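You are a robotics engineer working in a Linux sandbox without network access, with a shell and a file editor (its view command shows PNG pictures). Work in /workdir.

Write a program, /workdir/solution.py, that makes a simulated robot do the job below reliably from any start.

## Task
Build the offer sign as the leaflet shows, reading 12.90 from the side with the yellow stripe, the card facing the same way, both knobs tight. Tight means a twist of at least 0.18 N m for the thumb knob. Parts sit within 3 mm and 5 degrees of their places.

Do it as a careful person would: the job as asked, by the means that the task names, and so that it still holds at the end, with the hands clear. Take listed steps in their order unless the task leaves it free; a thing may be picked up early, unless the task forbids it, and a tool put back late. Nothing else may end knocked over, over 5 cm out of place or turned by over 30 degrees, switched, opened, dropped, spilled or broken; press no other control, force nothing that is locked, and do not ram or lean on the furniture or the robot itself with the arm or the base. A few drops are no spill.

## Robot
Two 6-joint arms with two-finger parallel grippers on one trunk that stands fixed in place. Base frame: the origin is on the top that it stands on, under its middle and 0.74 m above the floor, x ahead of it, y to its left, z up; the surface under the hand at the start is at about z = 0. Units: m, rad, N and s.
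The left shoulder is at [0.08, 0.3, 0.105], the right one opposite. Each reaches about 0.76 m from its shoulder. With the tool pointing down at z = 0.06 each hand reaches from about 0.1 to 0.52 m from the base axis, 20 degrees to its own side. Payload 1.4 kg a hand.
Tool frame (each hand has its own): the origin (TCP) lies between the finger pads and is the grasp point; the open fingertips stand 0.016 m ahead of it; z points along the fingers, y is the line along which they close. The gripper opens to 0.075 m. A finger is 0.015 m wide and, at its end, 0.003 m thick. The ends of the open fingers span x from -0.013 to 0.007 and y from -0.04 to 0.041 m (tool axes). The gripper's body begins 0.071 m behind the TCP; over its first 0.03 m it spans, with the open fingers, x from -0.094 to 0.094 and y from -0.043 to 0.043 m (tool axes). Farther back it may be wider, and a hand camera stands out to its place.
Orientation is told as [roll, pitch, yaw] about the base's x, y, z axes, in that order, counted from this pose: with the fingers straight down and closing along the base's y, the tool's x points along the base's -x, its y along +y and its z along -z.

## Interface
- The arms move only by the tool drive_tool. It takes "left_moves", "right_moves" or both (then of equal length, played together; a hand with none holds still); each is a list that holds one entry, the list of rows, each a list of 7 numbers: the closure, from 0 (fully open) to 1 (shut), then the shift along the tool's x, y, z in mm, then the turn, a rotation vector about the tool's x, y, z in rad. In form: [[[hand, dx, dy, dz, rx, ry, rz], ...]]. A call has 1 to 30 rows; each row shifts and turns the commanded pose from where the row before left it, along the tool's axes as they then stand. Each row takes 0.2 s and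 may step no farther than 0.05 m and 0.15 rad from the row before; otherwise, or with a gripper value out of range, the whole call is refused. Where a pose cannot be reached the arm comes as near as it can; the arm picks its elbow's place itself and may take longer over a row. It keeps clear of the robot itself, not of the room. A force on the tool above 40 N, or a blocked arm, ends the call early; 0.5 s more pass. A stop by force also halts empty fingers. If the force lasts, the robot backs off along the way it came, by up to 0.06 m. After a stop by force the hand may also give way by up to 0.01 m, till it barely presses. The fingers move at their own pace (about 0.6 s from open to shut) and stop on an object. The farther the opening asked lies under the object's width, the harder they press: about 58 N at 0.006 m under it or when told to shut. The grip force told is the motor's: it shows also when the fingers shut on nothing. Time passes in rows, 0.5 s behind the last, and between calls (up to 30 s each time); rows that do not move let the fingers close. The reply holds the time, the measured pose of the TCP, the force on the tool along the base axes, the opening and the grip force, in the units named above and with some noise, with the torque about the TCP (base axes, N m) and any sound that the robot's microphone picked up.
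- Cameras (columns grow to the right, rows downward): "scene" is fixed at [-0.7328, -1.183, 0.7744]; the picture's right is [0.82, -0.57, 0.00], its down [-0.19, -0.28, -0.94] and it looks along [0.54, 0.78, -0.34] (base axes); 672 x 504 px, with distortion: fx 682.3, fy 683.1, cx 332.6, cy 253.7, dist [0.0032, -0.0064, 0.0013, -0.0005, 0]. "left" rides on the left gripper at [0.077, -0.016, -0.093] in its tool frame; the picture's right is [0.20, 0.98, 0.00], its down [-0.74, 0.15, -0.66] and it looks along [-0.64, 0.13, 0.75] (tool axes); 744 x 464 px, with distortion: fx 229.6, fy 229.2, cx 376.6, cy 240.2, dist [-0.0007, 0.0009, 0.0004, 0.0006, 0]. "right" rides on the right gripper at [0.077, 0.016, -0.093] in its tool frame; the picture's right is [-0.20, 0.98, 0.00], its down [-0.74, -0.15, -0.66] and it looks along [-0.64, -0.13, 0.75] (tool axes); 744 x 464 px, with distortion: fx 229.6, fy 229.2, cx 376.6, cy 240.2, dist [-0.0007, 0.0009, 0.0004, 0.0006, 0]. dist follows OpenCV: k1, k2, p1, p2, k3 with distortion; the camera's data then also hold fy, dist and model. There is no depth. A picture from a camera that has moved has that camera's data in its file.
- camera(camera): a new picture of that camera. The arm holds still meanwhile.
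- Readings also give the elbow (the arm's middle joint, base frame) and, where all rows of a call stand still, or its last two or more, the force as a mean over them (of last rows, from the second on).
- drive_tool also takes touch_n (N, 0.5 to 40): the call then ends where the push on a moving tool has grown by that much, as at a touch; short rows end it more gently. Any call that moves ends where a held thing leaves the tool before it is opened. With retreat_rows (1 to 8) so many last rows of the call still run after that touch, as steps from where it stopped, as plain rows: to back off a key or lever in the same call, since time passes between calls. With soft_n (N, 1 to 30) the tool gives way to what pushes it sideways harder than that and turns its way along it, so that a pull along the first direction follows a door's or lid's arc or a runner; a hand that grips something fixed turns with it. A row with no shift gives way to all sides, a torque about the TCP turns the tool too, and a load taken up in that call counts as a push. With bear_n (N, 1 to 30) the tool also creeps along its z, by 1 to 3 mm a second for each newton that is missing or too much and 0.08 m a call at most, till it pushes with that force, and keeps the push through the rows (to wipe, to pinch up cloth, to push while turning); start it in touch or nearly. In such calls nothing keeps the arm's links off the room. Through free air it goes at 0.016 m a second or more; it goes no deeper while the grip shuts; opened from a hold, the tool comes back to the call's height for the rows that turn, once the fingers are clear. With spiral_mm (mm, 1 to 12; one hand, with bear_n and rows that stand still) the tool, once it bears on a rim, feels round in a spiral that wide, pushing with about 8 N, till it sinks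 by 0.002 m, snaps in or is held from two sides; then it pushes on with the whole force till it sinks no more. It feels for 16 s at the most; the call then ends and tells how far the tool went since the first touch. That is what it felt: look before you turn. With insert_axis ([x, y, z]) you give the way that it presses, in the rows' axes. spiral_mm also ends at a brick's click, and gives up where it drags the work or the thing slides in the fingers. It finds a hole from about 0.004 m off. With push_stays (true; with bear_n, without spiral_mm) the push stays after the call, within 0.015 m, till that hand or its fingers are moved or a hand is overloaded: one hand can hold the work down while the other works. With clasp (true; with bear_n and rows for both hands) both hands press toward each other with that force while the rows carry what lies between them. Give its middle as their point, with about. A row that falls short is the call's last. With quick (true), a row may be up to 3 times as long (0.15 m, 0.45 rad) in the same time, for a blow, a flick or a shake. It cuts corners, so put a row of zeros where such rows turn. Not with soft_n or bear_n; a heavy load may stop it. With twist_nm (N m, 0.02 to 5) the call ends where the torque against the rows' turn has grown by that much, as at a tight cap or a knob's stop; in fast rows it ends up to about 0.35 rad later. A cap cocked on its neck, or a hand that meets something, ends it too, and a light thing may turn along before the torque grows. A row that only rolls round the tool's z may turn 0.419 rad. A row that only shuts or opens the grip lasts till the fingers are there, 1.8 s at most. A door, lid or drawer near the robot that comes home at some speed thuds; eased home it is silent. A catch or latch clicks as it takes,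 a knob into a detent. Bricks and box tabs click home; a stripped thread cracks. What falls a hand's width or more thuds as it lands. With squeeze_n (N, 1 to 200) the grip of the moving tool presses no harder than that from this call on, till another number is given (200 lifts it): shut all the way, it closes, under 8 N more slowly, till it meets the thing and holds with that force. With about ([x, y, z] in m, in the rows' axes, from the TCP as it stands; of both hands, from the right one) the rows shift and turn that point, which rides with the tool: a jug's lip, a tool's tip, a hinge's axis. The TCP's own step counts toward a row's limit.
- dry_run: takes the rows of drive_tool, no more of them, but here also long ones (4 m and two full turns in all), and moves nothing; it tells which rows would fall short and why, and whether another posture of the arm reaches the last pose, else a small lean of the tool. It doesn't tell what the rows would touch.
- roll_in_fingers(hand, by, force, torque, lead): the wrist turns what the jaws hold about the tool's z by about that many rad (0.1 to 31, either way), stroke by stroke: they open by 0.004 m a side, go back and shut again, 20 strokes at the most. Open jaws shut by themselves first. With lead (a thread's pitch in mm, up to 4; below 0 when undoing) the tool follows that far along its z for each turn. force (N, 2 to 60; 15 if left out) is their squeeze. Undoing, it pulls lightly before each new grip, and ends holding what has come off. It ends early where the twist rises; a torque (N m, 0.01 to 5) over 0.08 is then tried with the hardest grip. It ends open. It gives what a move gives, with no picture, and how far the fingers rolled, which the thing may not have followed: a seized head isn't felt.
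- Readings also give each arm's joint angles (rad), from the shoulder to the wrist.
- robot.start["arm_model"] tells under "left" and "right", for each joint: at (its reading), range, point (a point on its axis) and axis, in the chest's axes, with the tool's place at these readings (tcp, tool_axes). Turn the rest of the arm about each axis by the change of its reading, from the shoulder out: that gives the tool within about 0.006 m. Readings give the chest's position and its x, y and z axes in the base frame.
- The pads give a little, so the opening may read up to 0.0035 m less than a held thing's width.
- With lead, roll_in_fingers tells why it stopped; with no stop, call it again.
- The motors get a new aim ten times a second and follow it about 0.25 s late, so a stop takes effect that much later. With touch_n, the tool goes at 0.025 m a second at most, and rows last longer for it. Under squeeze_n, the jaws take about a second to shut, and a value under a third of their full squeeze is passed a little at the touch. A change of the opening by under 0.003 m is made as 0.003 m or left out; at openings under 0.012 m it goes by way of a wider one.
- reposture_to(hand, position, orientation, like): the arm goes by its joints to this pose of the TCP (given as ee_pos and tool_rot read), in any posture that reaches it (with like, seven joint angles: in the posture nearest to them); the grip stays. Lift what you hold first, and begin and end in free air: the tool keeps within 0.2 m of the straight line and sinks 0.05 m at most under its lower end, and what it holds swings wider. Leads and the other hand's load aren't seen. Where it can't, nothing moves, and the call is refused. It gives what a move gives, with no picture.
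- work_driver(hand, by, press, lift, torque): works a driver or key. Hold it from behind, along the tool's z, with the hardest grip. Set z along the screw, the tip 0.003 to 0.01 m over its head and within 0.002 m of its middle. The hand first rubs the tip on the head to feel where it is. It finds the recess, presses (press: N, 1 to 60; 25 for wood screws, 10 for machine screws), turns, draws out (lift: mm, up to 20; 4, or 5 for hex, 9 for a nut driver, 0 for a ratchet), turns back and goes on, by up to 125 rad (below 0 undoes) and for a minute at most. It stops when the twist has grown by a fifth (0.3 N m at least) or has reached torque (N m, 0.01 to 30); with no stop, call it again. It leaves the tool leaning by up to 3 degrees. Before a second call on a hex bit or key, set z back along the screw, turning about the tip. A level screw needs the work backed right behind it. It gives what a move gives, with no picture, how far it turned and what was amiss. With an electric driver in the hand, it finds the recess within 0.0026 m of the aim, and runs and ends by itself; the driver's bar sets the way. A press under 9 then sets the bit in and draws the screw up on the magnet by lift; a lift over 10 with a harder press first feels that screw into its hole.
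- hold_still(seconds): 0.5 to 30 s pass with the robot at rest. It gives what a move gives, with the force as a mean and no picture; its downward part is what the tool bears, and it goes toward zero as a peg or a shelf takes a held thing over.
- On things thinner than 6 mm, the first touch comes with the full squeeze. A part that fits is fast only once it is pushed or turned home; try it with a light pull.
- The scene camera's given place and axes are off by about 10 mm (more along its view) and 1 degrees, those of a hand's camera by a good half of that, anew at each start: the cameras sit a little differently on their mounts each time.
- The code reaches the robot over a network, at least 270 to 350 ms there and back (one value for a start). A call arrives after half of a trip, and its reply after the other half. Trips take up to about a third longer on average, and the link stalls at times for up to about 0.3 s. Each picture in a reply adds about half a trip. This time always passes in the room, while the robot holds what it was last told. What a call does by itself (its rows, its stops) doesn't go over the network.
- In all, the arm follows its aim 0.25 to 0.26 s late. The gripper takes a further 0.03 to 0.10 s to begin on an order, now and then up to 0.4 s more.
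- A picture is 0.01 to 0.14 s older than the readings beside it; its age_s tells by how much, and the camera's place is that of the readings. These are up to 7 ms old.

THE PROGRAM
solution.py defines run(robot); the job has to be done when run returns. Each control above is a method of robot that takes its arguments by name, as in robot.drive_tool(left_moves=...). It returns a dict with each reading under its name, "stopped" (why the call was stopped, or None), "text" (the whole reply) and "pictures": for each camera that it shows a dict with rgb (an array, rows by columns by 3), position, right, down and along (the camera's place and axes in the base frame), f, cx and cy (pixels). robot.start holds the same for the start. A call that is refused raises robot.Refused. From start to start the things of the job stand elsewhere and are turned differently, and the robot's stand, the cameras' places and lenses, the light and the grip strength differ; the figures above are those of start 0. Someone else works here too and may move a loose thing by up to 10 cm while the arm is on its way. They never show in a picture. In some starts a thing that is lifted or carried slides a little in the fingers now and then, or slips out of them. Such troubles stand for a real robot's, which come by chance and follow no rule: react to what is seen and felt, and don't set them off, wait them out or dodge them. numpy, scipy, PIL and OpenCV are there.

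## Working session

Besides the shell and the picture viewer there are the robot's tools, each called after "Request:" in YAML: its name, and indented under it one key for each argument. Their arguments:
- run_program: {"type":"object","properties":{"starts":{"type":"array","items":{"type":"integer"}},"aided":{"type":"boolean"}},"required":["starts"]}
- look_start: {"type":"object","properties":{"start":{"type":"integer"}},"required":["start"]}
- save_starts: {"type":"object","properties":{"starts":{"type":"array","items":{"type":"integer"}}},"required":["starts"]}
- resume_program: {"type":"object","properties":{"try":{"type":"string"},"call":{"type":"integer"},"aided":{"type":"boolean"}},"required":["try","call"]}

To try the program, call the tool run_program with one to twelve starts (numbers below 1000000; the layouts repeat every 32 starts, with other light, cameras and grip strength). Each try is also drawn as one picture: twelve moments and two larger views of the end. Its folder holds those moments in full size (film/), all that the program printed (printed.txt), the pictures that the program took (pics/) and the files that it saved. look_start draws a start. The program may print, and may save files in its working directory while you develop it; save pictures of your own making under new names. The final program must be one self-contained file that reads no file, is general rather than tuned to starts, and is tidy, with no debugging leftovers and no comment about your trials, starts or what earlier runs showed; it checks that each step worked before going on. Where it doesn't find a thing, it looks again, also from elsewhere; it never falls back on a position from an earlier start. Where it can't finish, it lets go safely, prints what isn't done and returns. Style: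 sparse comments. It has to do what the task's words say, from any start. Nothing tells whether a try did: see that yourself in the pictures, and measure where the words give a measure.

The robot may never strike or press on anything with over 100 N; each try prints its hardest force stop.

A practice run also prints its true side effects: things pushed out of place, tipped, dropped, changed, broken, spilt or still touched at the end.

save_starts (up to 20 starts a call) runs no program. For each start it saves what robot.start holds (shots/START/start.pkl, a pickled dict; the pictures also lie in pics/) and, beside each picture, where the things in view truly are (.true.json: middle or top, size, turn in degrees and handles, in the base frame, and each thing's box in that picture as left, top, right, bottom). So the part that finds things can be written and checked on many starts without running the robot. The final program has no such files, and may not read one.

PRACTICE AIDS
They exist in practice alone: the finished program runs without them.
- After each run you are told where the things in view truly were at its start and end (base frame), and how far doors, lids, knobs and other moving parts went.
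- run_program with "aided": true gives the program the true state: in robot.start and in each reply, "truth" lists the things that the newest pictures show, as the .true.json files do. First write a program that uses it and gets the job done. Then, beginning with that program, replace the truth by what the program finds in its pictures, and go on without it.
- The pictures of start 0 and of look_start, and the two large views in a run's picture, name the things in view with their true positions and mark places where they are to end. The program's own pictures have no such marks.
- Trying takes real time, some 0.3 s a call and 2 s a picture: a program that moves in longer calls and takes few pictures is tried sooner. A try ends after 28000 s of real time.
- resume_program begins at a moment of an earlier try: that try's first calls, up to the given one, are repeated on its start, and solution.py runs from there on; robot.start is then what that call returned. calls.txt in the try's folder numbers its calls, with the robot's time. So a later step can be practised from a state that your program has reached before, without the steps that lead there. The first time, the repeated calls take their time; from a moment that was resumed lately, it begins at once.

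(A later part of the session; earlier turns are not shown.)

```bash
cd /workdir; cat src/r_job.py src/z_run.py; cat src/j3_seek.py
```

```text
# ---------------------------------------------------------------- the job

class Builder(Raker):
    """Takes the leaflet's steps in their order, and sorts out what goes wrong on the way."""

    def sits(self, thing, seats):
        """Whether a thing lies in one of the seats. Tiles have play along their groove until the row is full."""
        if thing.T is None or thing.arm:
            return False
        errors = np.array([between(np.eye(4), inv(seat.place()) @ thing.T) for seat in seats])
        if thing.shape is KNOB:
            errors[:, 2], errors[:, 5] = np.maximum(errors[:, 2], 0), 0
        if thing in self.tiles:
            errors[:, 0] *= 0.7
        return ((abs(errors[:, :3]).max(1) < 0.003) & (norm(errors[:, 3:]) < 0.08)).any()

    def relocate(self, things, guesses):
        """Find things that have been moved, missed or dropped."""
        first, was, arm = things[0], things[0].pose(), things[0].arm
        if arm:
            self.unhand(arm, was)
            self.drive.line(arm, shifted(arm.tool(), -0.015 * arm.tool()[:3, 2]))
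        if arm or was[2, 3] > LYING:
            self.tumbled.add(first)
        self.find_again(things, guesses)
        if first.T is not None and norm(pos(first.T) - pos(was)) < 0.006:
            self.trusted.add(first)
        for thing in self.loose_things():
            if thing in things and (thing in self.tumbled or thing.T[2, 2] < 0.9):
                self.tumbled.add(thing)
                self.examine(thing)
        self.unread.update(thing for thing in things if thing.name[-1] in PRICE)
        note("found", None, first)

    def seat_for(self, arm, seats):
        """The seat that suits the way a thing now lies in the fingers; None if none does."""
        costs = [seat.cost + self.hold_costs(arm, arm.held, seat.poses())[0] for seat in seats]
        return seats[np.argmin(costs)] if min(costs, default=np.inf) < np.inf else None

    def put_away(self, arm):
        """Set the held thing down where it rests safely: in the holder if it came from there, else on the table."""
        thing = arm.held
        self.park(self.other(arm))
        seat = self.seat_for(arm, [seat for seat in holder_seats(self.holder, thing.shape)
                                   if all(norm(pos(seat.place()) - pos(each.T)) > 0.02 for each in self.stowed)])
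        if seat:
            self.insert(arm, seat)
            self.stowed.append(thing)
            return
        for turns, path in itertools.product(stances_of(thing.shape), (LIFT, LIFT + 0.005 * EZ)):
            spots = np.array([*self.free_spots(thing, turns), self.taken_from])
            spots = spots[pos(spots)[:, 2] < 0.03]
            costs = self.hold_costs(arm, thing, lifted(spots, path))[:, 0] + 3 * norm(pos(spots) - pos(thing.pose()))
            if costs.min(initial=np.inf) < np.inf:
                return self.set_down(arm, Seat(self.base, inv(self.base.T) @ spots[costs.argmin()], path, final=False))
        raise Failure(f"there is no place to set the {thing.name} down")

    def row_stands(self):
        """Measure the fitted tiles anew in the last two pictures; whether they are all still in their places."""
        for tile in self.built.intersection(self.tiles):
            if max(self.locate(tile, self.pictures[-2:], tile.scatter(PUSHED)), default=1) < 0.3:
                self.lost.append(tile)
            if tile in self.lost or not self.sits(tile, tile_seats(self.rails[0], tile.name[-1])):
                self.built.remove(tile)
                return False
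        return True

    def carry(self, thing, plan, seats):
        """Bring a thing that has just been lifted to its seat; if it won't go in, set it down again.

        A black part that has tumbled and twice fails to go in is taken to be upside down.
        """
        arm, seat = plan.arm, plan.seat
        if isinstance(seat, Meeting):
            self.hand_over(arm, seat)
            arm, seat = thing.arm, self.seat_for(thing.arm, seats)
        for attempt in range(4):
            if seat is None:
                break
            try:
                return self.insert(arm, seat) if seat.final else self.set_down(arm, seat)
            except Trouble as trouble:
                note("trouble: %s" % trouble, None, thing)
                if isinstance(trouble, Astray) or not arm.held:
                    raise
            self.back_out(arm, seat)
            self.loosen(thing, thing.scatter(IN_HAND, TIP))
            self.look_with_both(arm, thing)
            if thing in self.tiles and not self.row_stands():
                self.put_away(arm)
                raise RowUpset("the tiles do not stay in their places")
            self.park(self.other(arm))
            if attempt % 2 and thing in self.tumbled and thing.shape.colour == DARK:
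                middle = frame(thing.shape.boxes[0, :3])
                thing.T = thing.T @ middle @ frame(R=rot(0, np.pi)) @ inv(middle)
            seat = self.seat_for(arm, seats)
        self.put_away(arm)

    def install(self, thing, seats, only_nearer=False):
        self.trusted, self.tried = set(), []
        self.built.discard(thing)
        places = [seat.place() for seat in seats[:1] + holder_seats(self.holder, thing.shape)[::4]]
        for _ in range(14):
            try:
                if self.lost:
                    self.relocate(self.lost, places if self.lost[0] is thing else [])
                    self.lost = []
                if thing.T is None:
                    raise Failure(f"the {thing.name} is nowhere to be seen")
                if thing.arm:
                    self.put_away(thing.arm)
                if thing in self.unread and self.read_again(thing):
                    self.unread.remove(thing)
                if only_nearer and self.in_reach_later(thing):
                    return
                if self.sits(thing, seats):
                    if thing.shape is KNOB:
                        self.tighten(thing)
                    return self.built.add(thing)
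                by_table = only_nearer or thing in self.unread
                plan = self.plan(thing, seats, by_table)
                note("plan", None if plan is None else [plan.cost, plan.arm.side, plan.seat.final, plan.seat.path[-1, 2]], thing)
                if plan:
                    self.fetch(thing, plan)
                    self.carry(thing, plan, [] if by_table else seats)
                    self.pictures = self.pictures[-1:]
                elif stroke := self.best_stroke(thing):
                    self.lost = self.rake(thing, stroke)
                else:
                    raise OutOfReach(f"the {thing.name} is out of reach")
            except Trouble as trouble:
                note("trouble: %s" % trouble, None, thing)
                if isinstance(trouble, Astray):
                    self.lost = [trouble.thing]
        raise Failure(f"the {thing.name} could not be fitted")

    def in_reach_later(self, thing):
        """Whether a thing could still be grasped with the sign in the way."""
        poses = {part: self.base.T @ place(part.shape) for part in (self.card, *self.rails)}
        poses.update({post: self.base.T @ place(POST, x * MM) for post, x in zip(self.posts, (-SPAN, SPAN))})
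        now = {part: part.T for part in poses}
        for part in poses.keys() - {thing}:
            part.T = poses[part]
        count = sum(np.isfinite(self.hold_costs(arm, thing, lifted(thing.T))).sum() for arm in self.arms)
        for part in now:
            part.T = now[part]
        return count >= 6

    def gather(self):
        """Bring nearer beforehand what the growing sign would put out of reach."""
        for thing in (*self.rails, *self.knobs):
            seats = knob_seats(self.base, SPAN * MM) if thing in self.knobs else rail_seats(self.base, thing.shape, [0])
            with suppress(OutOfReach):
                self.install(thing, seats, only_nearer=True)

    def fit_rail(self, rail, drops):
        self.install(rail, rail_seats(self.base, rail.shape, drops))
        if rail.T[:3, 0] @ self.base.T[:3, 0] < 0:
            rail.T = rail.T @ frame(R=rot(2, np.pi))

    def fit_pair(self, things, seats_at):
        """Fit two like parts at the sign's two ends, each at the end that it is nearer to."""
        for thing, x in zip(sorted(things, key=lambda thing: pos(thing.T) @ self.base.T[:3, 0]), (-SPAN * MM, SPAN * MM)):
            self.install(thing, seats_at(self.base, x))

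    def fit_tiles(self):
        """Fill the row from its middle, then read it once more."""
        row = {tile: tile_seats(self.rails[0], mark) for mark in ".2910" for tile in self.tiles if tile.name[-1] == mark}
        for _ in range(4):
            with suppress(RowUpset):
                for tile, seats in row.items():
                    self.install(tile, seats)
                for tile in row:
                    self.read_again(tile)
                if all(self.sits(tile, seats) for tile, seats in row.items()):
                    return
        raise Failure("the tiles do not stay in their places")

    def find_parts(self):
        self.survey()
        missing = [thing.name for thing in self.things if thing.T is None and thing not in (self.leaflet, *self.tiles)]
        if missing:
            raise Failure("not to be seen: " + ", ".join(missing))
        self.read_tiles()

    def steps(self):
        tile_rail, card_rail, top_rail = self.rails
        return [("finding the parts", self.find_parts),
                ("drawing far parts nearer", self.gather),
                ("the posts", partial(self.fit_pair, self.posts, post_seats)),
                ("the tile rail", partial(self.fit_rail, tile_rail, (0, 0.01, 0.02, 0.035, 0.06))),
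                ("the price", self.fit_tiles),
                ("the card rail", partial(self.fit_rail, card_rail, (0, 0.015))),
                ("the card", lambda: self.install(self.card, card_seats(card_rail))),
                ("the top rail", partial(self.fit_rail, top_rail, (0,))),
                ("the knobs", partial(self.fit_pair, self.knobs, knob_seats))]

    def let_go(self, arm):
        """Lower the held thing till it touches something, and open the fingers there."""
        height = apply(arm.held.pose(), arm.held.shape.rim)[:, 2].min()
        with suppress(Trouble):
            self.drive.line(arm, shifted(arm.tool(), -height * EZ), push=0, touch_n=12)
        self.unhand(arm, arm.held.pose())
        self.drive.grip(arm, arm.gap + OPENING)

    def clear_hand(self, arm):
        """Set down what a hand holds and take the hand away; whether that worked."""
        for attempt in range(4):
            with suppress(Failure):
                if arm.has_lost():
                    self.unhand(arm, arm.held.pose())
                if attempt >= 2:
                    if arm.held:
                        self.let_go(arm)
                    self.drive.rise(arm)
                if arm.held:
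                    self.put_away(arm)
                self.park(arm)
                return True
        return False

    def clear_hands(self):
        for arm in sorted(self.arms, key=lambda arm: arm.held is None):
            if not self.clear_hand(arm):
                print(f"Not done: taking the {arm.name} hand away")
def run(robot):
    job = Builder(robot)
    steps = job.steps()
    try:
        while steps:
            steps[0][1]()
            steps.pop(0)
        print("The sign is built.")
    except Exception as error:
        print(f"Not done: {', '.join(name for name, _ in steps)} ({error})")
    job.clear_hands()
# ---------------------------------------------------------------- finding things again

LYING = 0.042
FALLEN = np.array([1, 1, 1, 15, 15, 15]) * 1e-3
CUBE_TURNS = np.reshape(sorted(Rotation.create_group("O").as_matrix(), key=lambda R: R[:, 2] @ [1, 2, 3]), (6, 4, 3, 3))


class Traces:
    """How far each pixel of a picture is from an edge that no known thing explains, for each of eight slants."""

    def __init__(self, picture, view, known):
        self.picture, self.view = picture, view
        image = cv2.GaussianBlur(np.sqrt(picture.rgb.astype(np.float32) + 15), (0, 0), 0.8)
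        dx, dy = (np.int16(20 * cv2.Sobel(image, -1, *order)) for order in ((1, 0), (0, 1)))
        edges = cv2.Canny(dx, dy, 25, 45, L2gradient=True) * view
        for thing in known:
            ends = apply(inv(picture.pose()) @ thing.pose(), thing.shape.edges[:, :6].reshape(-1, 2, 3))
            cv2.polylines(edges, picture.pixels(ends).round().astype(np.int32), False, 0, 3)
        slant = np.angle(((dx + 1j * dy) ** 2).sum(-1)) / 2 + QUARTER
        blanks = [(edges == 0) | (abs(wrap(slant - k * np.pi / 8, np.pi)) > 0.33) for k in range(8)]
        self.apart = np.float16([cv2.distanceTransform(np.uint8(blank), cv2.DIST_L2, 3).clip(0, 99) for blank in blanks])

    def match(self, shape, poses, slack):
        """For each pose: how well the shape's edges lie within slack of the picture's, and how much of it shows."""
        M = np.float32(inv(self.picture.pose()) @ poses)
        middles, runs, *faces, outline_only = np.split(shape.dashes, [3, 6, 9, 12], 1)
        first, second = (pos(inv(M)) @ face.T - (middles * face).sum(1) for face in faces)
        seen, runs = apply(M, middles), runs @ axes(M).swapaxes(-1, -2)
        runs = runs[..., :2] - seen[..., :2] * runs[..., 2:] / seen[..., 2:]
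        outer = norm(runs) * (first * second < 0)
        inner = norm(runs) * ramp(np.minimum(first, second) / norm(seen), 0.05, 0.3) * (1 - outline_only.T)
        slants = np.round(np.arctan2(runs[..., 1], runs[..., 0]) * 8 / np.pi).astype(int)
        x, y = np.moveaxis(np.clip(self.picture.pixels(seen) + 0.5, 0, self.picture.last).astype(int), -1, 0)
        width = 1 + slack * self.picture.focal[0] / np.maximum(seen[..., 2], 0.05)
        along, across = (1 / (1 + (self.apart[(slants + turn) % 8, y, x] / width) ** 2) for turn in (0, 4))
        found, shown = along - across / 2, (outer * self.view[y, x]).sum(1) + 1e-6
        fits = ((found * outer + 0.6 * (found - 0.25) * inner) * self.view[y, x]).sum(1) / shown
        if shape.colour != METAL:
            fits *= 0.3 + 0.7 * np.maximum(colour_match(self.picture, shape, poses, self.view)[0], 0)
        return fits, shown / (outer.sum(1) + 1e-4)


def trace_score(shape, traces, slack, poses):
    fits, shown = np.moveaxis([each.match(shape, poses, slack) for each in traces], 1, 0)
    above_table = ramp(poses[:, 2, 3] - shape.resting(axes(poses))[:, 2, 3], -0.012, -0.001)
    return (fits * shown).sum(0) / (shown.sum(0) + 1) * above_table


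def strewn(shape, centre, radius):
    """Random poses about centre, a little tilted, on the table or as if on something."""
    count = int(250000 * radius)
    spots = np.c_[centre[:2] + RNG.uniform(-radius, radius, (count, 2)), RNG.choice([0, 0, 0.012, 0.024], count)]
    tilts = exp_rot(RNG.normal(size=(count, 3)) * RNG.uniform(0, 0.3, (count, 1)))
    turns = rot(2, RNG.uniform(0, 2 * np.pi, count)) @ RNG.choice(rests_of(shape), count)
    return shifted(shape.resting(tilts @ turns), spots)


class Seeker(Reader):
    """Looks for things that have been moved or dropped, and tells how they lie."""

    def traces(self, sought):
        low = [thing for thing in self.known() if thing.pose()[2, 3] < 0.02 and thing is not sought]
        return {picture: Traces(picture, self.open_view(picture, [sought, *low]), low) for picture in self.pictures}

    def trace(self, shape, poses, traces):
        """The pose near the given ones, however tilted, that fits the traces best, and its score."""
        near = [traces[picture] for picture in self.nearest_views(poses[0], traces, 5)]
        shift, spin = np.maximum(shape.size / 12, 0.005), np.minimum(0.012 / norm(shape.size * (1 - np.eye(3))), 0.35)
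        for slack, rounds in ((0.003, (1.2, 1, 0.6)), (0.0004, (0.6, 0.4, 0.25, 0.15, 0.1, 0.06))):
            step = block_diag(axes(poses[0]) * shift, axes(poses[0]) * spin)
            T, score = climb(partial(trace_score, shape, near, slack), poses, step, rounds, keep=6)
            poses = T[None]
        return T, score

    def likeliest(self, thing, poses):
        """Of the poses, as they are or laid flat: the one whose edges show best, and the share of them that shows."""
        trials, boxes = [], self.boxes([thing])
        for T in poses:
            for pose, doubt in ((T, 0.05), (nearest_rest(thing.shape, T), 0)):
                self.put(thing, pose, FALLEN)
                counts, shares = np.array([(len(Outline(picture, thing.shape, pose, boxes).points) + 1e-6,
                                            self.track(picture, thing, need=np.inf) or 0.3)
                                           for picture in self.nearest_views(poses[0], self.pictures, 5)]).T
                trials.append((pose, np.average(shares, weights=counts) - doubt, counts.sum()))
        level = 0.72 * max(share for _, share, _ in trials)
        return max(trials, key=lambda trial: (trial[1] - level) * trial[2])[:2]

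    def stance(self, thing, T, traces):
        return self.likeliest(thing, [T] + [self.trace(thing.shape, T @ frame(R=turns), traces)[0] for turns in CUBE_TURNS])

    def rummage(self, thing, centre, radius, least):
        """Look for a thing that may lie on others or lean on them."""
        shape, traces, hits = thing.shape, self.traces(thing), []

        def room(poses):
            return gaps_to_boxes(apply(poses, shape.rim), 0, self.boxes()).min(-1)

        poses = strewn(shape, centre, radius)
        scores = [trace_score(shape, traces.values(), 0.006, part) for part in np.array_split(poses, len(poses) // 1000)]
        poses = poses[np.argsort(-np.concatenate(scores))[:3000]]
        poses = poses[room(poses) > -0.008]
        while len(poses) and len(hits) < 14:
            close = norm(pos(poses) - pos(poses[0])) < 0.02 + shape.size.max() / 8
            T, score = self.trace(shape, poses[close][:30], traces)
            hits.append((T, score * ramp(room(T), -0.009, -0.003)))
            poses = poses[~close]
        T, score = max(hits, key=lambda hit: hit[1] * self.support(thing, hit[0], self.pictures, FALLEN))
        T, share = self.stance(thing, T, traces)
        note("rummage %s" % np.round(pos(T), 3), [score, share], None)
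        thing.T = None
        if 2 * score * share > least:
            self.tumbled.add(thing)
            self.put(thing, T, FALLEN)

    def examine(self, thing):
        """Look at a thing that has tumbled from above and from two sides, to tell which way up it lies."""
        points = apply(thing.T, grid([-0.5, 0, 0.5], [-0.5, 0.5], [-0.5, 0, 0.5]) * thing.shape.size)
        sideways = unit(np.cross(thing.T[:3, thing.shape.size.argmax()] + 0.01 * EX, EZ))

        def merit(way, shown, rays, q):
            ray = rays.mean(1)
            return 3 * shown.mean(1) * ramp(norm(ray), 0.7, 0.15) * ramp(unit(ray) @ unit(way), 0.3, 1)

        for way in (EZ, 0.7 * EZ + sideways, 0.7 * EZ - sideways):
            self.best_view(points, partial(merit, way), [thing])
        self.settle_on(thing, self.stance(thing, thing.T, self.traces(thing))[0], self.pictures, FALLEN)

    def find_again(self, things, guesses=()):
        """Look for things that are no longer where they were: at the poses guessed for the first, nearby, everywhere."""
        first, centre = things[0], pos(things[0].pose())
        stowed = self.stowed if first is self.holder else []
        for arm in sorted(self.arms, key=lambda arm: norm(pos(arm.tool()) - centre), reverse=True):
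            self.park(arm)
        for thing in [*things, *stowed]:
            thing.T = None
        heights = [0.05] + [pos(T)[2] + first.shape.size[2] / 2 for T in guesses] + [0.165] * len(stowed)
        self.unseen = self.unseen + [(inv(self.base.T) @ frame(centre * [1, 1, 0]), np.r_[0.2, 0.2, max(heights) - 0.01])]
        self.pictures = []
        try:
            for radius, times, least in ((0.17, 2.5, 0.52), (0.17, 5, 0.38), (0.35, 3, 0.38), (0.8, 3, 0.38)):
                self.cover(centre, radius, times, self.take_in)
                share, T = max(((self.support(first, T, self.pictures, STANDING), T) for T in guesses if first.T is None),
                               key=lambda hit: hit[0], default=(0, None))
                note("guess", share, None)
                for thing in things[int(share > 0.7):]:
                    turns = np.array([R for R in rests_of(thing.shape) if R[2, 2] > -0.5 or thing in self.tumbled])
                    self.assign([thing], [thing.shape], self.pictures, centre, radius, turns, least)
                if first.T is None and share > 0.55:
                    self.settle_on(first, T, self.pictures, STANDING)
                for thing in things:
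                    if thing.T is None and least < 0.5:
                        self.rummage(thing, centre, *((radius, least) if radius < 0.5 else (0.17, 0.25)))
                if all(thing.T is not None for thing in things):
                    break
            if stowed and first.T is not None:
                self.fill_holder(self.pictures)
        finally:
            self.unseen.pop()
```

```bash
cd /workdir; cat src/g_sight.py; cat dev/common.py dev/r_all.py dev/off.py
```

```text
# ---------------------------------------------------------------- finding things

def agreement(shares):
    """How well a picture bears out what is believed; 1 where it shows too little to tell."""
    shares = [share for share in shares.values() if share is not None]
    return np.mean(shares) if len(shares) > 2 else 1


class Sight(Belief):
    """Finds things in pictures and feeds what it measures to the filter."""

    def boxes(self, skip=()):
        return FIXTURES + [box for thing in self.known() if thing not in skip for box in thing.boxes()]

    def open_view(self, picture, skip=()):
        """1 where neither the robot nor a known thing is in the picture."""
        view, cube = picture.free.copy(), grid(*3 * [np.linspace(-1, 1, 9)])
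        bodies = [apply(T, cube * (half + 0.001)) for T, half in self.boxes(skip)]
        bodies += [ball[:3] + 1.1 * ball[3] * unit(cube[::7]) for ball in picture.balls]
        for points in map(partial(apply, inv(picture.pose())), bodies):
            points = points[points[:, 2] > 0.02 + abs(points[:, :2]).max(1) / 4]
            if len(points):
                cv2.fillConvexPoly(view, cv2.convexHull(picture.pixels(points).round().astype(np.int32)), 0)
        return view

    def fit(self, picture, thing, cov, tries=2):
        """The best fit of a thing within cov of where it is expected; None if it is hidden."""
        prior, boxes = thing.pose(), self.boxes([thing])
        outline = Outline(picture, thing.shape, prior, boxes)
        if len(outline.points) < 10 or outline.shown < 0.2:
            return None
        fits, moves = [outline.refine(edge_search([outline], prior, cov), prior, cov)], outline.project(prior)[2]
        if norm(moves @ root(cov)).max() < 5 or thing.shape.colour == METAL:
            return fits[0]
        view, precision = self.open_view(picture, [thing]), np.linalg.inv(cov + 1e-12 * np.eye(6))
        near = np.linalg.inv(precision + moves.T @ moves / len(moves) / 2.5 ** 2)

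        def score(poses):
            match, shown = colour_match(picture, thing.shape, poses, view)
            steps = between(prior, poses)
            return match * ramp(shown, 0, 0.4) - 0.004 * (steps @ precision * steps).sum(1)

        for _ in range(tries):
            scatter = RNG.normal(size=(600, 6)) * RNG.uniform(0, 1.3, (600, 1)) @ root(cov).T
            T = climb(score, nudged(prior, scatter), root(cov), (0.4, 0.25, 0.15, 0.1, 0.06))[0]
            outline = Outline(picture, thing.shape, T, boxes)
            if len(outline.points) >= 10 and outline.shown >= 0.2:
                fits.append(outline.refine(edge_search([outline], T, near), prior, cov))
        return max(fits, key=lambda fit: fit.support)

    def track(self, picture, thing, need=0.55):
        """Measure a thing where it is expected. Gives the share of its edges found, None if it is hidden."""
        J = self.seen_from(picture, thing)
        cov = J @ self.cov @ J.T
        fit = self.fit(picture, thing, cov)
        if fit is None:
            return None
        surprise = fit.pull @ np.linalg.pinv(fit.information + fit.information @ cov @ fit.information, 1e-9) @ fit.pull
        support = fit.support * (surprise < 40)
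        if support >= need:
            self.correct(J, fit.information, fit.pull)
        return support

    def take_in(self, picture, things=None, skip=()):
        """Measure things where they are expected; if few show there, allow that the arm has given way more than usual."""
        self.wander(picture.arm, picture.q)
        things, drift = [thing for thing in things or self.known() if thing not in skip], picture.arm.slots[DRIFT]
        before = self.snapshot()
        shares = {thing: self.track(picture, thing) for thing in things}
        if agreement(shares) < 0.62:
            first = self.snapshot()
            self.restore(before)
            self.cov[drift, drift] += (5 * CAL_SPREAD[DRIFT]) ** 2
            again = {thing: self.track(picture, thing, need=0.65) for thing in things}
            if agreement(again) > agreement(shares) + 0.1:
                return again
            self.restore(first)
        return shares

    def locate(self, thing, pictures, slack):
        """Measure a thing that may have jumped within slack. Gives the shares of the pictures that show it.

        A jump counts only if it explains all pictures together clearly better.
        """
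        def score(shares):
            return np.mean([0.5 if share is None else share for share in shares])

        before = self.snapshot()
        shares = [self.track(picture, thing) for picture in pictures]
        best = score(shares) + 0.15, shares, self.snapshot()
        for order in itertools.permutations(pictures) if min(score([share]) for share in shares) < 0.7 else ():
            self.restore(before)
            self.loosen(thing, slack)
            for picture in order:
                self.track(picture, thing, need=0.62)
            shares = [fit and fit.support for fit in (self.fit(picture, thing, SNUG) for picture in pictures)]
            if score(shares) > max(best[0], 0.58):
                best = score(shares), shares, self.snapshot()
        self.restore(best[2])
        return [share for share in best[1] if share is not None]

    def learn_lens(self, picture):
        """Find where the camera sits from a picture of the open fingers against a blurred room."""
        arm, fingers = picture.arm, self.add("fingers", open_fingers(picture.arm.side))
        self.put(fingers, np.eye(4), np.zeros(6), arm)
        picture.free = np.ones_like(picture.free)
        guesses = np.outer(np.arange(-0.036, 0.05, 0.005), np.r_[arm.lens()[:3, 2], 0, 0, 0])

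        def support(guess, need=np.inf):
            arm.cal[LENS] = guess
            return self.track(picture, fingers, need=need) or 0

        shares = np.convolve([support(guess) for guess in guesses], [0.5, 1, 0.5], "same")
        tries = itertools.product((0.85, 0.75, 0.65), range(4), guesses[np.argsort(-shares)[:3]])
        found = any(support(guess, need) >= need for need, _, guess in tries)
        self.things.remove(fingers)
        if not found:
            raise Failure(f"the {arm.name} camera does not show its fingers")

    def from_above(self, shape, pictures, views, height, centre, radius, cell):
        """The shape's colour on a level plane, as all pictures show it together."""
        steps = np.arange(-radius, radius, cell)
        points = np.stack(np.broadcast_arrays(centre[0] + steps[:, None], centre[1] + steps, height), -1)
        total, weights = np.zeros((2, len(steps), len(steps)), np.float32)
        for picture, view in zip(pictures, views):
            seen = apply(inv(picture.pose()), points)
            u = picture.pixels(seen)
            weight = picture.lookup(view, u) / norm(seen) ** 3
            total += weight * picture.tint(shape.colour, u)
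            weights += weight
        return points, total / (weights + 0.5), (weights > 0).astype(np.float32)

    def polish(self, shape, poses, pictures, views):
        """The pose near the given ones that the pictures' colours bear out best, and its score."""
        merit = [colour_match(picture, shape, poses, view)[1].mean()
                 / norm(pos(picture.pose()) - pos(poses).mean(0)) for picture, view in zip(pictures, views)]
        chosen = np.argsort(merit)[::-1][:5]

        def score(poses):
            fits, shown = np.moveaxis([colour_match(pictures[k], shape, poses, views[k]) for k in chosen], 1, 0)
            return (fits * shown).sum(0) / (shown.sum(0) + 0.15)

        step = np.diag([0.005, 0.005, 0, 0, 0, min(0.008 / shape.size.max(), 0.2)])
        return climb(score, poses, step, (1.5, 1, 0.5, 0.3), keep=6)

    def hunt(self, shape, pictures, allowed, centre, radius, turns=UPRIGHT, tries=6):
        """Poses on the table at which the pictures show a shape, with their scores."""
        views, cell, seeds = [self.open_view(picture) for picture in pictures], 0.004, []
        for rest in shape.resting(turns):
            size = abs(axes(rest)) @ shape.size
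            points, plan, covered = self.from_above(shape, pictures, views, 0.7 * size[2], centre, radius, cell)
            yaws = np.arange(0, np.pi, 0.09 if size.max() > 0.1 else 0.4)
            responses = np.array([footprint_response(plan, covered, size, yaw, cell) for yaw in yaws])
            best = responses.max(0) * allowed(points)
            peaks = np.argwhere((best > 0.1) & (best == cv2.dilate(best, np.ones((9, 9), np.uint8))))
            seeds += [(best[i, j], frame(points[i, j] * [1, 1, 0], rot(2, yaws[responses[:, i, j].argmax()])) @ rest)
                      for i, j in peaks]
        spins = rot(2, np.arange(0, 2 * np.pi, np.pi if shape.size.max() > 0.1 else np.pi / 8))
        return [self.polish(shape, frame(pos(seed), spins @ axes(seed)), pictures, views)
                for _, seed in sorted(seeds, key=lambda seed: -seed[0])[:tries]]

    def nearest_views(self, T, pictures, count):
        """The pictures that show a place from nearest."""
        def merit(picture):
            return in_sight(picture, apply(T, 0.01 * np.eye(3)), FIXTURES).mean() / norm(pos(picture.pose()) - pos(T))
        return sorted(pictures, key=merit, reverse=True)[:count]

    def sharpen(self, shape, T, pictures):
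        """The pose on the table near T at which the edges fit several pictures at once."""
        for spread in (0.007, 0.0025):
            outlines = [Outline(picture, shape, T, self.boxes()) for picture in self.nearest_views(T, pictures, 6)]
            outlines = [outline for outline in outlines if len(outline.points) >= 10]
            if outlines:
                T = edge_search(outlines, T, np.diag([spread, spread, 0, 0, 0, min(spread / shape.size.max(), 0.1)]) ** 2)
        return T

    def support(self, thing, T, pictures, spread=FOUND):
        """The share of a thing's edges that the pictures would show if it stood at T."""
        self.put(thing, T, spread)
        shares = [self.track(picture, thing, need=np.inf) for picture in self.nearest_views(T, pictures, 4)]
        thing.T = None
        return np.mean([share for share in shares if share is not None] or 0)

    def settle_on(self, thing, T, pictures, spread=FOUND):
        self.put(thing, T, spread)
        for picture in self.nearest_views(T, pictures, 6):
            self.take_in(picture, [thing])

    def find_base(self, picture):
        """The base by its yellow stripe, in one picture of a camera whose place is only roughly known."""
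        count, labels = cv2.connectedComponents(((picture.colours[YELLOW] > 20) * picture.free).astype(np.uint8))
        best = None, 0
        for label in range(1, count):
            spots = picture.on_plane(np.argwhere(labels == label)[:, ::-1], 0.015)[:, :2]
            if len(spots) < 80 or not np.isfinite(spots).all() or spots[:, 0].mean() > 0.47:
                continue
            middle = spots.mean(0)
            spread, directions = np.linalg.eigh(np.cov(spots.T))
            width, length = np.sqrt(12 * spread)
            if 0.09 < length < 0.15 and 0.01 < width < 0.026:
                yaws = np.arctan2(*directions[::-1, 1]) + np.array([0, np.pi])
                poses = frame(np.r_[middle, 0], rot(2, yaws)) @ frame((0, 0.035, 0.018))
                hit = climb(lambda T: np.prod(colour_match(picture, BASE, T, picture.free), 0), poses,
                            np.diag([0.005, 0.005, 0.008, 0.03, 0.03, 0.04]), (1, 1, 0.6, 0.35, 0.2))
                if hit[1] > best[1] and abs(wrap(yaw_of(hit[0]) + QUARTER)) < 1.4:
                    best = hit
        return best


def footprint_response(plan, covered, size, yaw, cell):
    """How much a rectangle at each place of a plan stands out from the strip around it."""
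    half = int(norm(size[:2]) / 2 / cell) + 5
    steps = np.arange(-half, half + 1) * cell
    local = abs(np.stack(np.broadcast_arrays(steps[:, None], steps), -1) @ rot(2, yaw)[:2, :2])
    outside = (local - size[:2] / 2).max(-1)
    means = []
    for region in (outside < 0, (outside > 0.004) & (outside < 0.014)):
        kernel = (region / region.sum()).astype(np.float32)
        share = cv2.filter2D(covered, -1, kernel)
        means.append(cv2.filter2D(plan, -1, kernel) / np.maximum(share, 0.05))
    return (means[0] - means[1]) * ramp(share, 0.2, 0.6)


class Calibration:
    """Sightings of the base, each fitted by itself, from which both arms are worked out at once."""

    def __init__(self, sight, base):
        self.sight, self.base, self.sightings = sight, base, []
        self.prior, self.moved = sight.cov.copy(), np.zeros(len(sight.cov))

    def add(self, picture):
        J = self.sight.seen_from(picture, self.base)
        fits = [self.sight.fit(picture, self.base, J @ cov @ J.T, 3) for cov in (self.prior, self.sight.cov)]
        fit = max(filter(None, fits), key=lambda fit: fit.support, default=None)
        if fit is None or fit.support < 0.5:
            return False
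        camera = twists(axes(picture.pose()), np.zeros(3))
        noise = np.linalg.inv(camera.T @ fit.information @ camera + 10 * np.eye(6))
        self.sightings.append((picture, inv(picture.pose()) @ fit.T, noise))
        return picture in self.solve()

    def solve(self):
        """Least squares, leaving out sightings that the others contradict. Gives the pictures kept."""
        kept, rounds = list(self.sightings), 0
        drift = np.concatenate([arm.slots[DRIFT] for arm in self.sight.arms])
        while rounds < 3:
            H = np.array([self.sight.seen_from(picture, self.base) for picture, _, _ in kept])
            cameras = [twists(axes(picture.pose()), np.zeros(3)) for picture, _, _ in kept]
            noises = [camera @ noise @ camera.T + J * self.prior[drift, drift] @ J.T
                      for camera, (_, _, noise), J in zip(cameras, kept, H[..., drift])]
            H[..., drift] = 0
            H = np.vstack(H)
            misses = np.concatenate([between(self.base.T, picture.pose() @ T) for picture, T, _ in kept])
            precision = np.linalg.inv(H @ self.prior @ H.T + block_diag(*noises))
            pulls = precision @ (misses + H @ self.moved)
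            self.sight.shift(self.prior @ H.T @ pulls - self.moved)
            self.moved, rounds = self.prior @ H.T @ pulls, rounds + 1
            oddness = [pulls[k] @ np.linalg.solve(precision[np.ix_(k, k)], pulls[k])
                       for k in np.arange(len(H)).reshape(-1, 6)]
            if rounds > 1 and max(oddness) > 35 and len(kept) > 1:
                del kept[np.argmax(oddness)]
                rounds = 1
        self.sight.cov = self.prior - self.prior @ H.T @ precision @ H @ self.prior
        return [picture for picture, _, _ in kept]
import pickle, time, io, os, sys, traceback
NAMES={'sign base':'base','post holder':'holder','sign post':'post','offer card':'card','thumb knob':'knob','offer sign leaflet':'leaflet'}
def tname(n): return NAMES.get(n,'tile' if n.endswith('tile') else n)
class Rec:
    """counts calls, keeps the truth"""
    def __init__(self, robot):
        self._r=robot; self.start=robot.start; self.Refused=robot.Refused; self.n=0; self.log=[]; self.truth={}; self.last=robot.start
        self._t(robot.start)
    def _t(self,r):
        for t in r.get('truth') or []:
            for k in [k for k,o in self.truth.items() if k[0]==t['name'] and (t['name'] not in('sign post','thumb knob') or np.linalg.norm(np.subtract(o['centre'],t['centre']))<0.02)]: del self.truth[k]
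            self.truth[(t['name'],tuple(t['centre']))]=t
        if r.get('truth') is not None: self.now=r['truth']
    def __getattr__(self,n):
        f=getattr(self._r,n)
        def g(**kw):
            try: r=f(**kw)
            except self.Refused as e:
                print('REFUSED',n,e);raise
            self.n+=1;self._t(r)
            if r.get('clock',0)>LIMIT[0]: LIMIT[0]+=300;raise RuntimeError('dev time limit')
            if n!='camera': self.last=r
            if r.get('stopped'): print('STOP',self.n,r['stopped'])
            odd=[l for l in r.get('text','').split('\n') if any(w in l for w in('reach','sound','hear','short','clear of'))]
            if odd: say('ODD',self.n,odd)
            return r
        return g
def shapes():
    out={k:v for k,v in globals().items() if isinstance(v,Shape)};out.update({'T'+k:v for k,v in TILES.items()});return out
class Pk(pickle.Pickler):
    def persistent_id(self,o):
        if isinstance(o,Shape): return ('shape',[k for k,v in shapes().items() if v is o][0])
        if isinstance(o,Rec): return ('robot',0)
        if isinstance(o,type) and globals().get(o.__name__) is o and o.__module__==Shape.__module__: return ('cls',o.__name__)
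        return None
class Upk(pickle.Unpickler):
    robot=None
    def persistent_load(self,p): return shapes()[p[1]] if p[0]=='shape' else globals()[p[1]] if p[0]=='cls' else self.robot
def dump(job,name,keep=None):
    j=copy.copy(job);j.pools={}
    def slim(p):
        p=copy.copy(p)
        for k in('colours','free','window'): p.__dict__.pop(k,None)
        return p
    j.pictures=[slim(p) for p in (job.pictures if keep is None else job.pictures[-keep:])];j.windows={a:slim(p) for a,p in job.windows.items()}
    j.truth=list(job.drive.robot.truth.values());j.call=job.drive.robot.n
    with open(name,'wb') as f: Pk(f).dump(j)
def restore(name,robot=None):
    u=Upk(open(name,'rb'));u.robot=robot;j=u.load();j.pools={a:posture_pool(a) for a in j.arms}
    if robot is not None: robot.n=j.call;j.drive.take(robot.start)
    return j
def tpose(t): return frame(t['centre'],rot(2,np.radians(t['yaw'])))
def same(x,t):
    n=tname(t['name'])
    return x.name==n or n=='tile' and len(x.name)==6 and x.name[:5]=='tile '
def compare(job,truth):
    tb=[t for t in truth if t['name']=='sign base'][0];G=tpose(tb)@inv(job.base.T);out=[]
    for t in truth:
        c=[x for x in job.things if same(x,t)]
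        if not c: continue
        c=[x for x in c if x.T is not None]
        if not c: out.append((t['name'],None));continue
        x=min(c,key=lambda x:norm(pos(G@x.pose())-t['centre']));P=G@x.pose()
        out.append((t['name'],(pos(P)-t['centre'])/MM,np.degrees(wrap(yaw_of(P)-np.radians(t['yaw']))),x))
    return out
def faults(job,truth):
    bad=[]
    for n,e,*r in compare(job,truth):
        if e is None or norm(e)>(4 if 'leaf' not in n else 45): bad.append((n,None if e is None else np.round(e).tolist()))
        elif tname(n)=='tile' and len(r[1].name)==6 and MARK[n.split()[1]] in PRICE and (r[1].name[-1]!=MARK[n.split()[1]] or abs(r[0])>12): bad.append((n,r[1].name,round(r[0])))
        elif tname(n)=='card' and abs(r[0])>12: bad.append((n,round(r[0])))
    return bad
LIMIT=[4000];LOOKS=[];JOB=[None];TILT=[0];LOG=[None]
def say(*a):
    if LOG[0] is None: LOG[0]=open('log.txt','w')
    print(*a,file=LOG[0],flush=True)
def r1(v,k=1000): return np.round(np.asarray(v,float)*k,1).tolist()
def truth_of(job,thing):
    """true pose (yaw only) in the belief's frame, from the newest reply that listed it"""
    rob=job.drive.robot;tr=list(rob.truth.values());tb=[t for t in tr if t['name']=='sign base']
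    if not tb: return None
    G=job.base.T@inv(tpose(tb[0]));P=thing.pose()
    c=[t for t in getattr(rob,'now',[]) if same(thing,t)]
    if not c: return None
    t=min(c,key=lambda t:norm(pos(G@tpose(t))-pos(P)));T=G@tpose(t);TILT[0]=t.get('tilt')
    return T if norm(pos(T)-pos(P))<0.05 else None
def note(what,val,thing):
    job=JOB[0]
    if job is None: return print(what,val)
    s='%4d %s %s'%(job.drive.robot.n,what,np.round(val,4) if val is not None else None)
    if thing is not None and thing.T is not None:
        B=inv(job.base.T);P=B@thing.pose();T=truth_of(job,thing)
        s+=' %s bel %s tilt %s yaw %.1f'%(thing.name,r1(pos(P)+[0,0,.018]),r1(P[:2,2]),np.degrees(yaw_of(P)))
        if T is not None: s+=' err %s %.1f t%s'%(r1(pos(P)-pos(B@T)),np.degrees(wrap(yaw_of(P)-yaw_of(B@T),QUARTER)),TILT[0])
        if T is not None and thing.arm: s+=' hand %s'%r1(apply(inv(thing.arm.tool()),pos(T)))
    if what=='both': LOOKS.append((job.drive.robot.n,truth_of(job,thing),TILT[0]));pickle.dump(LOOKS,open('truths.pkl','wb'))
    say(s)
def resume(path,robot,cls):
    robot=Rec(robot);job=restore(path,robot);job.__class__=cls;JOB[0]=job
    for t in job.truth: robot.truth[(t['name'],tuple(t['centre']))]=t
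    return robot,job
def fix_gauge(job):
    job.correct(np.eye(len(job.cov))[job.base.slots],1e10*np.eye(6),np.zeros(6))
MARK=dict(one='1',two='2',nine='9',zero='0',three='3',six='6',point='.')
def true_tiles(job):
    tr=list(job.drive.robot.truth.values());G=job.base.T@inv(tpose([t for t in tr if t['name']=='sign base'][0]));out={}
    for t in tr:
        if tname(t['name'])=='tile':
            m=MARK[t['name'].split()[1]];T=G@tpose(t);x=min(job.tiles,key=lambda x:norm(pos(x.T)-pos(T)));x.shape=TILES[m];job.put(x,T);out[m]=x
    return out
def install(job,thing,seats):
    for _ in range(4):
        plan=job.plan(thing,seats);arm,seat=plan.arm,plan.seat;t=seat.poses()[-1]@plan.grasp
        say('PLAN',thing.name,arm.name,round(plan.cost,2),'w',plan.width,'final',seat.final,'tilt',int(np.degrees(np.arccos(-t[2,2]))*np.sign(t[2,0]+1e-9)),r1(apply(plan.grasp,TIP)))
        job.fetch(thing,plan)
        if seat.final:
            job.hover(arm,seat);job.lower(arm,seat);job.release(arm,seat.bearer.T@seat.local);note('watched',job.look(job.other(arm))[thing],thing);return
        job.go(arm,arm.solve(seat.poses()[0]@inv(thing.T)));note('over',job.look(arm)[thing],thing)
        job.drive.line(arm,shifted(seat.poses()[-1],-0.002*EZ)@inv(thing.T),push=0);note('set',None,thing)
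        job.release(arm,seat.poses()[-1]);job.put(thing,seat.poses()[-1]);note('again',job.look(arm)[thing],thing)
def keep(job,arm,thing):
    """state before a look with both cameras, for offline tests"""
    if JOB[0] is None or not hasattr(job.drive.robot,'n'): return
    j=copy.copy(job);j.pools={};j.pictures=[];j.windows={};j.call=job.drive.robot.n;j.truth=list(job.drive.robot.truth.values());j.focus=arm,thing
    with open('looks.pkl','ab') as f: Pk(f).dump(j)
def drive_steps(job,robot,first=0):
    t0=time.process_time();steps=job.steps()
    try:
        for k,(name,step) in enumerate(steps):
            if k<first: continue
            say('=====',name,'call',robot.n,'cpu',round(time.process_time()-t0),'clock',robot.last.get('clock'))
            step();dump(job,'s%d.pkl'%k,None if k==0 else 3)
            if k==0: print('BAD',faults(job,list(robot.truth.values())))
        print('DONE')
    except Exception as e:
        print('FAILED in',name,repr(e));say(traceback.format_exc());dump(job,'fail.pkl')
    try: job.clear_hands()
    except Exception as e: print('clear',repr(e));say(traceback.format_exc())
    import resource
    print('cpu',round(time.process_time()-t0),'calls',robot.n,'rss',resource.getrusage(0).ru_maxrss//1024)
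def run(robot):
    robot=Rec(robot);job=JOB[0]=Builder(robot);drive_steps(job,robot)
import sys;sys.path.insert(0,'/workdir/tools');sys.path.insert(0,'/workdir/dev')
import build;build.load(['/workdir/dev/common.py'])
from sol import *
import sol,pickle,time,glob
from mont import mont
def draw(p,items,k=1,boxes=[],flip=True):
    im=cv2.resize(np.ascontiguousarray(p.rgb[...,::-1].astype(np.uint8)),None,fx=k,fy=k,interpolation=cv2.INTER_CUBIC)
    for shape,T in items:
        o=Outline(p,shape,T,boxes)
        if not len(o.points): continue
        u,n,J=o.project(T);d,w=o.nearest_edges(u,n,2)
        for ui,di,wi in zip(u,d,w):
            x,y=np.round((ui+.5)*k-.5).astype(int);c=(255,0,0) if wi==0 else (0,255,0) if abs(di)<.8 else (255,0,255)
            if k>1: cv2.circle(im,(int(x),int(y)),1,c,-1)
            else: im[y:y+2,x:x+2]=c
    return im[::-1,::-1].copy() if flip else im
def cmap(p):
    pal=np.array([(255,0,0),(255,255,255),(0,0,255),(0,255,255),(0,255,0),(0,100,200),(0,0,0)],np.float32)
    return (np.clip(np.moveaxis(p.colours,0,-1).astype(np.float32).clip(0,40)/40@pal,0,255)*(.3+.7*p.free[...,None])).astype(np.uint8)[::-1,::-1].copy()
def crop(p,point,size=60,k=5,items=[],gamma=1):
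    u=p.pixels(apply(inv(p.pose()),point));im=draw(p,items,k,flip=False)
    im=cv2.getRectSubPix(im,(size*k,size*k),tuple(((u+.5)*k).tolist()))[::-1,::-1].copy()
    return (255*(im/255.)**gamma).astype(np.uint8)
def latest(s,name='survey.pkl'): return sorted(glob.glob(f'/workdir/runs/*_start{s}/{name}'))[-1]
def lines(p,items,k,point,size):
    """zoomed crop with thin model edges"""
    u0=p.pixels(apply(inv(p.pose()),point));M=np.array([[k,0,size*k/2-k*u0[0]],[0,k,size*k/2-k*u0[1]]])
    im=cv2.warpAffine(np.ascontiguousarray(p.rgb[...,::-1]),M,(size*k,size*k),flags=cv2.INTER_CUBIC)
    for shape,T in items:
        o=Outline(p,shape,T,[])
        if len(o.points):
            for u in o.project(T)[0]: cv2.circle(im,tuple(np.round((M@np.r_[u,1])*4).astype(int).tolist()),5,(0,255,0) if shape is not BASE else (255,0,255),-1,cv2.LINE_AA,2)
    return im[::-1,::-1].copy()
def sheet(ims,n,name='a'):
    ims=list(ims)
    while len(ims)%n: ims.append(ims[0]*0)
    cv2.imwrite(f'/workdir/view/{name}.png',np.vstack([np.hstack(ims[k:k+n]) for k in range(0,len(ims),n)]))
SH={'base':BASE,'holder':HOLDER,'card':CARD,'post':POST,'knob':KNOB,'tile rail':TILE_RAIL,'card rail':CARD_RAIL,'top rail':TOP_RAIL,'leaflet':LEAFLET}
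def true_items(job):
    G=job.base.T@inv(tpose([t for t in job.truth if t['name']=='sign base'][0]));out=[]
    for t in job.truth:
        n=tname(t['name']);T=G@tpose(t)
        if n=='tile': out.append((TILES[MARK[t['name'].split()[1]]],T))
        elif n=='leaflet': out.append((LEAFLET,T@frame((0,-0.0295,0),LEAFLET_LEAN)))
        elif n in SH: out.append((SH[n],T))
    return out
sol.Dev=sol.Reader
import json
def load_pic(job,d,n,gap=0.075):
    arm=job.arms[n.endswith('right')];s=json.load(open(f'/workdir/runs/{d}/pics/{n}.json'));s['rgb']=cv2.imread(f'/workdir/runs/{d}/pics/{n}.png')[...,::-1].copy()
    arm.q=joint_angles(shifted(camera_told(s)@job.drive.tool_from_camera[arm],-arm.home));arm.gap=gap;arm.way=np.zeros(6)
    return Picture(arm,job.arms,s)
import os
def pic_names(d):
    """call number -> picture name"""
    calls=[int(l.split()[0]) for l in open(f'/workdir/runs/{d}/calls.txt') if l.split() and l.split()[0].isdigit() and l.split()[-1]=='camera']
    pics=sorted([f[:-4] for f in os.listdir(f'/workdir/runs/{d}/pics') if f.endswith('png') and not f.startswith('000')],key=lambda f:int(f.split('_')[0]))
    return dict(zip(calls,pics[-len(calls):]))
def raw(d,call): 
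    return cv2.imread(f'/workdir/runs/{d}/pics/{pic_names(d)[call]}.png')[::-1,::-1].copy()
def looks(run):
    f=open(f'/workdir/runs/{run}/looks.pkl','rb');out={}
    while True:
        try: j=Upk(f).load()
        except EOFError: return out
        out[j.call]=j
def tightest(j,arm,tool,gap,skip,n=3):
    q=arm.solve(tool[None]);c,r=arm.balls(q,gap);out=[]
    for t in j.known():
        if t in skip: continue
        g=gaps_to_boxes(c,r,t.boxes())[0];k=g.argmin()
        if g[k]<.02: out.append((round(g[k]*1000,1),t.name,r1(apply(inv(tool),c[0,k])),round(r[k]*1000,1)))
    return sorted(out)[:n]
```

```bash
cd /workdir; ls runs/033_start107; grep -v ODD runs/033_start107/log.txt | cut -c1-200 | tail -60; cat dev/lay.py; ls shots | head -50
```

```text
calls.txt
fail.pkl
film.png
log.txt
printed.txt
solution.py
===== finding the parts call 3 cpu 0 clock 3.2
 115 leaflet [0.0346 0.0448 0.1061 0.4751 0.3916 0.1175]
 115 hit holder [0.386 0.356 0.012] 0.6421
 115 card [0.1571 0.4771]
 115 green [0.9501 0.    ]
 115 hit tile rail [0.225 0.706 0.007] 0.8323
 115 hit top rail [0.504 0.592 0.006] 0.8942
 115 hit tile [0.389 0.054 0.025] 0.8883
 115 hit tile [0.346 0.134 0.025] 0.8611
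 115 hit tile [0.279 0.156 0.025] 0.8216
 115 hit tile [0.23  0.064 0.025] 0.8131
 115 hit tile [0.31  0.08  0.025] 0.7665
 115 hit tile [ 0.309 -0.006  0.025] 0.7302
 115 hit tile [ 0.168 -0.05   0.025] 0.6622
 115 hit knob [0.303 0.583 0.01 ] 0.6695
 115 hit knob [0.441 0.735 0.01 ] 0.6182
Traceback (most recent call last):
  File "solution.py", line 3107, in drive_steps
    step();dump(job,'s%d.pkl'%k,None if k==0 else 3)
    ~~~~^^
  File "solution.py", line 2916, in find_parts
    raise Failure("not to be seen: " + ", ".join(missing))
<run_path>.Failure: not to be seen: card rail

# offline layouts from the truth
from off import *
import re,json,os
SH={'base':BASE,'holder':HOLDER,'card':CARD,'post':POST,'knob':KNOB,'tile rail':TILE_RAIL,'card rail':CARD_RAIL,'top rail':TOP_RAIL}
MARK=dict(one='1',two='2',nine='9',zero='0',three='3',six='6',point='.')
class Fake:
    Refused=Exception
    start=pickle.load(open('/workdir/shots/1/start.pkl','rb'))
    def hold_still(self,**k): return self.start
    def dry_run(self,**k): return {'text':''}
    def camera(self,**k): return self.start
def layouts():
    return json.load(open('/workdir/data/layouts.json'))
def job_for(truth,cls):
    j=cls(Fake());j.unseen=[];j.tile={};used=set()
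    for a in j.arms: a.q=a.goal=a.aim=mirrored(a,PARK)
    for t in truth:
        n=tname(t['name']);c=[x for x in j.things if x.name==n and x not in used]
        if not c: continue
        x=c[0];used.add(x);T=tpose(t)
        if n=='leaflet': T=T@frame((0,-0.0295,0),LEAFLET_LEAN)
        if n=='tile': m=MARK[t['name'].split()[1]];x.shape=TILES[m];j.tile[m]=x
        j.put(x,T)
    return j
0
1
10
11
12
13
14
15
16
17
18
19
2
20
21
22
23
24
25
26
27
28
29
3
30
31
4
5
6
7
8
9
```

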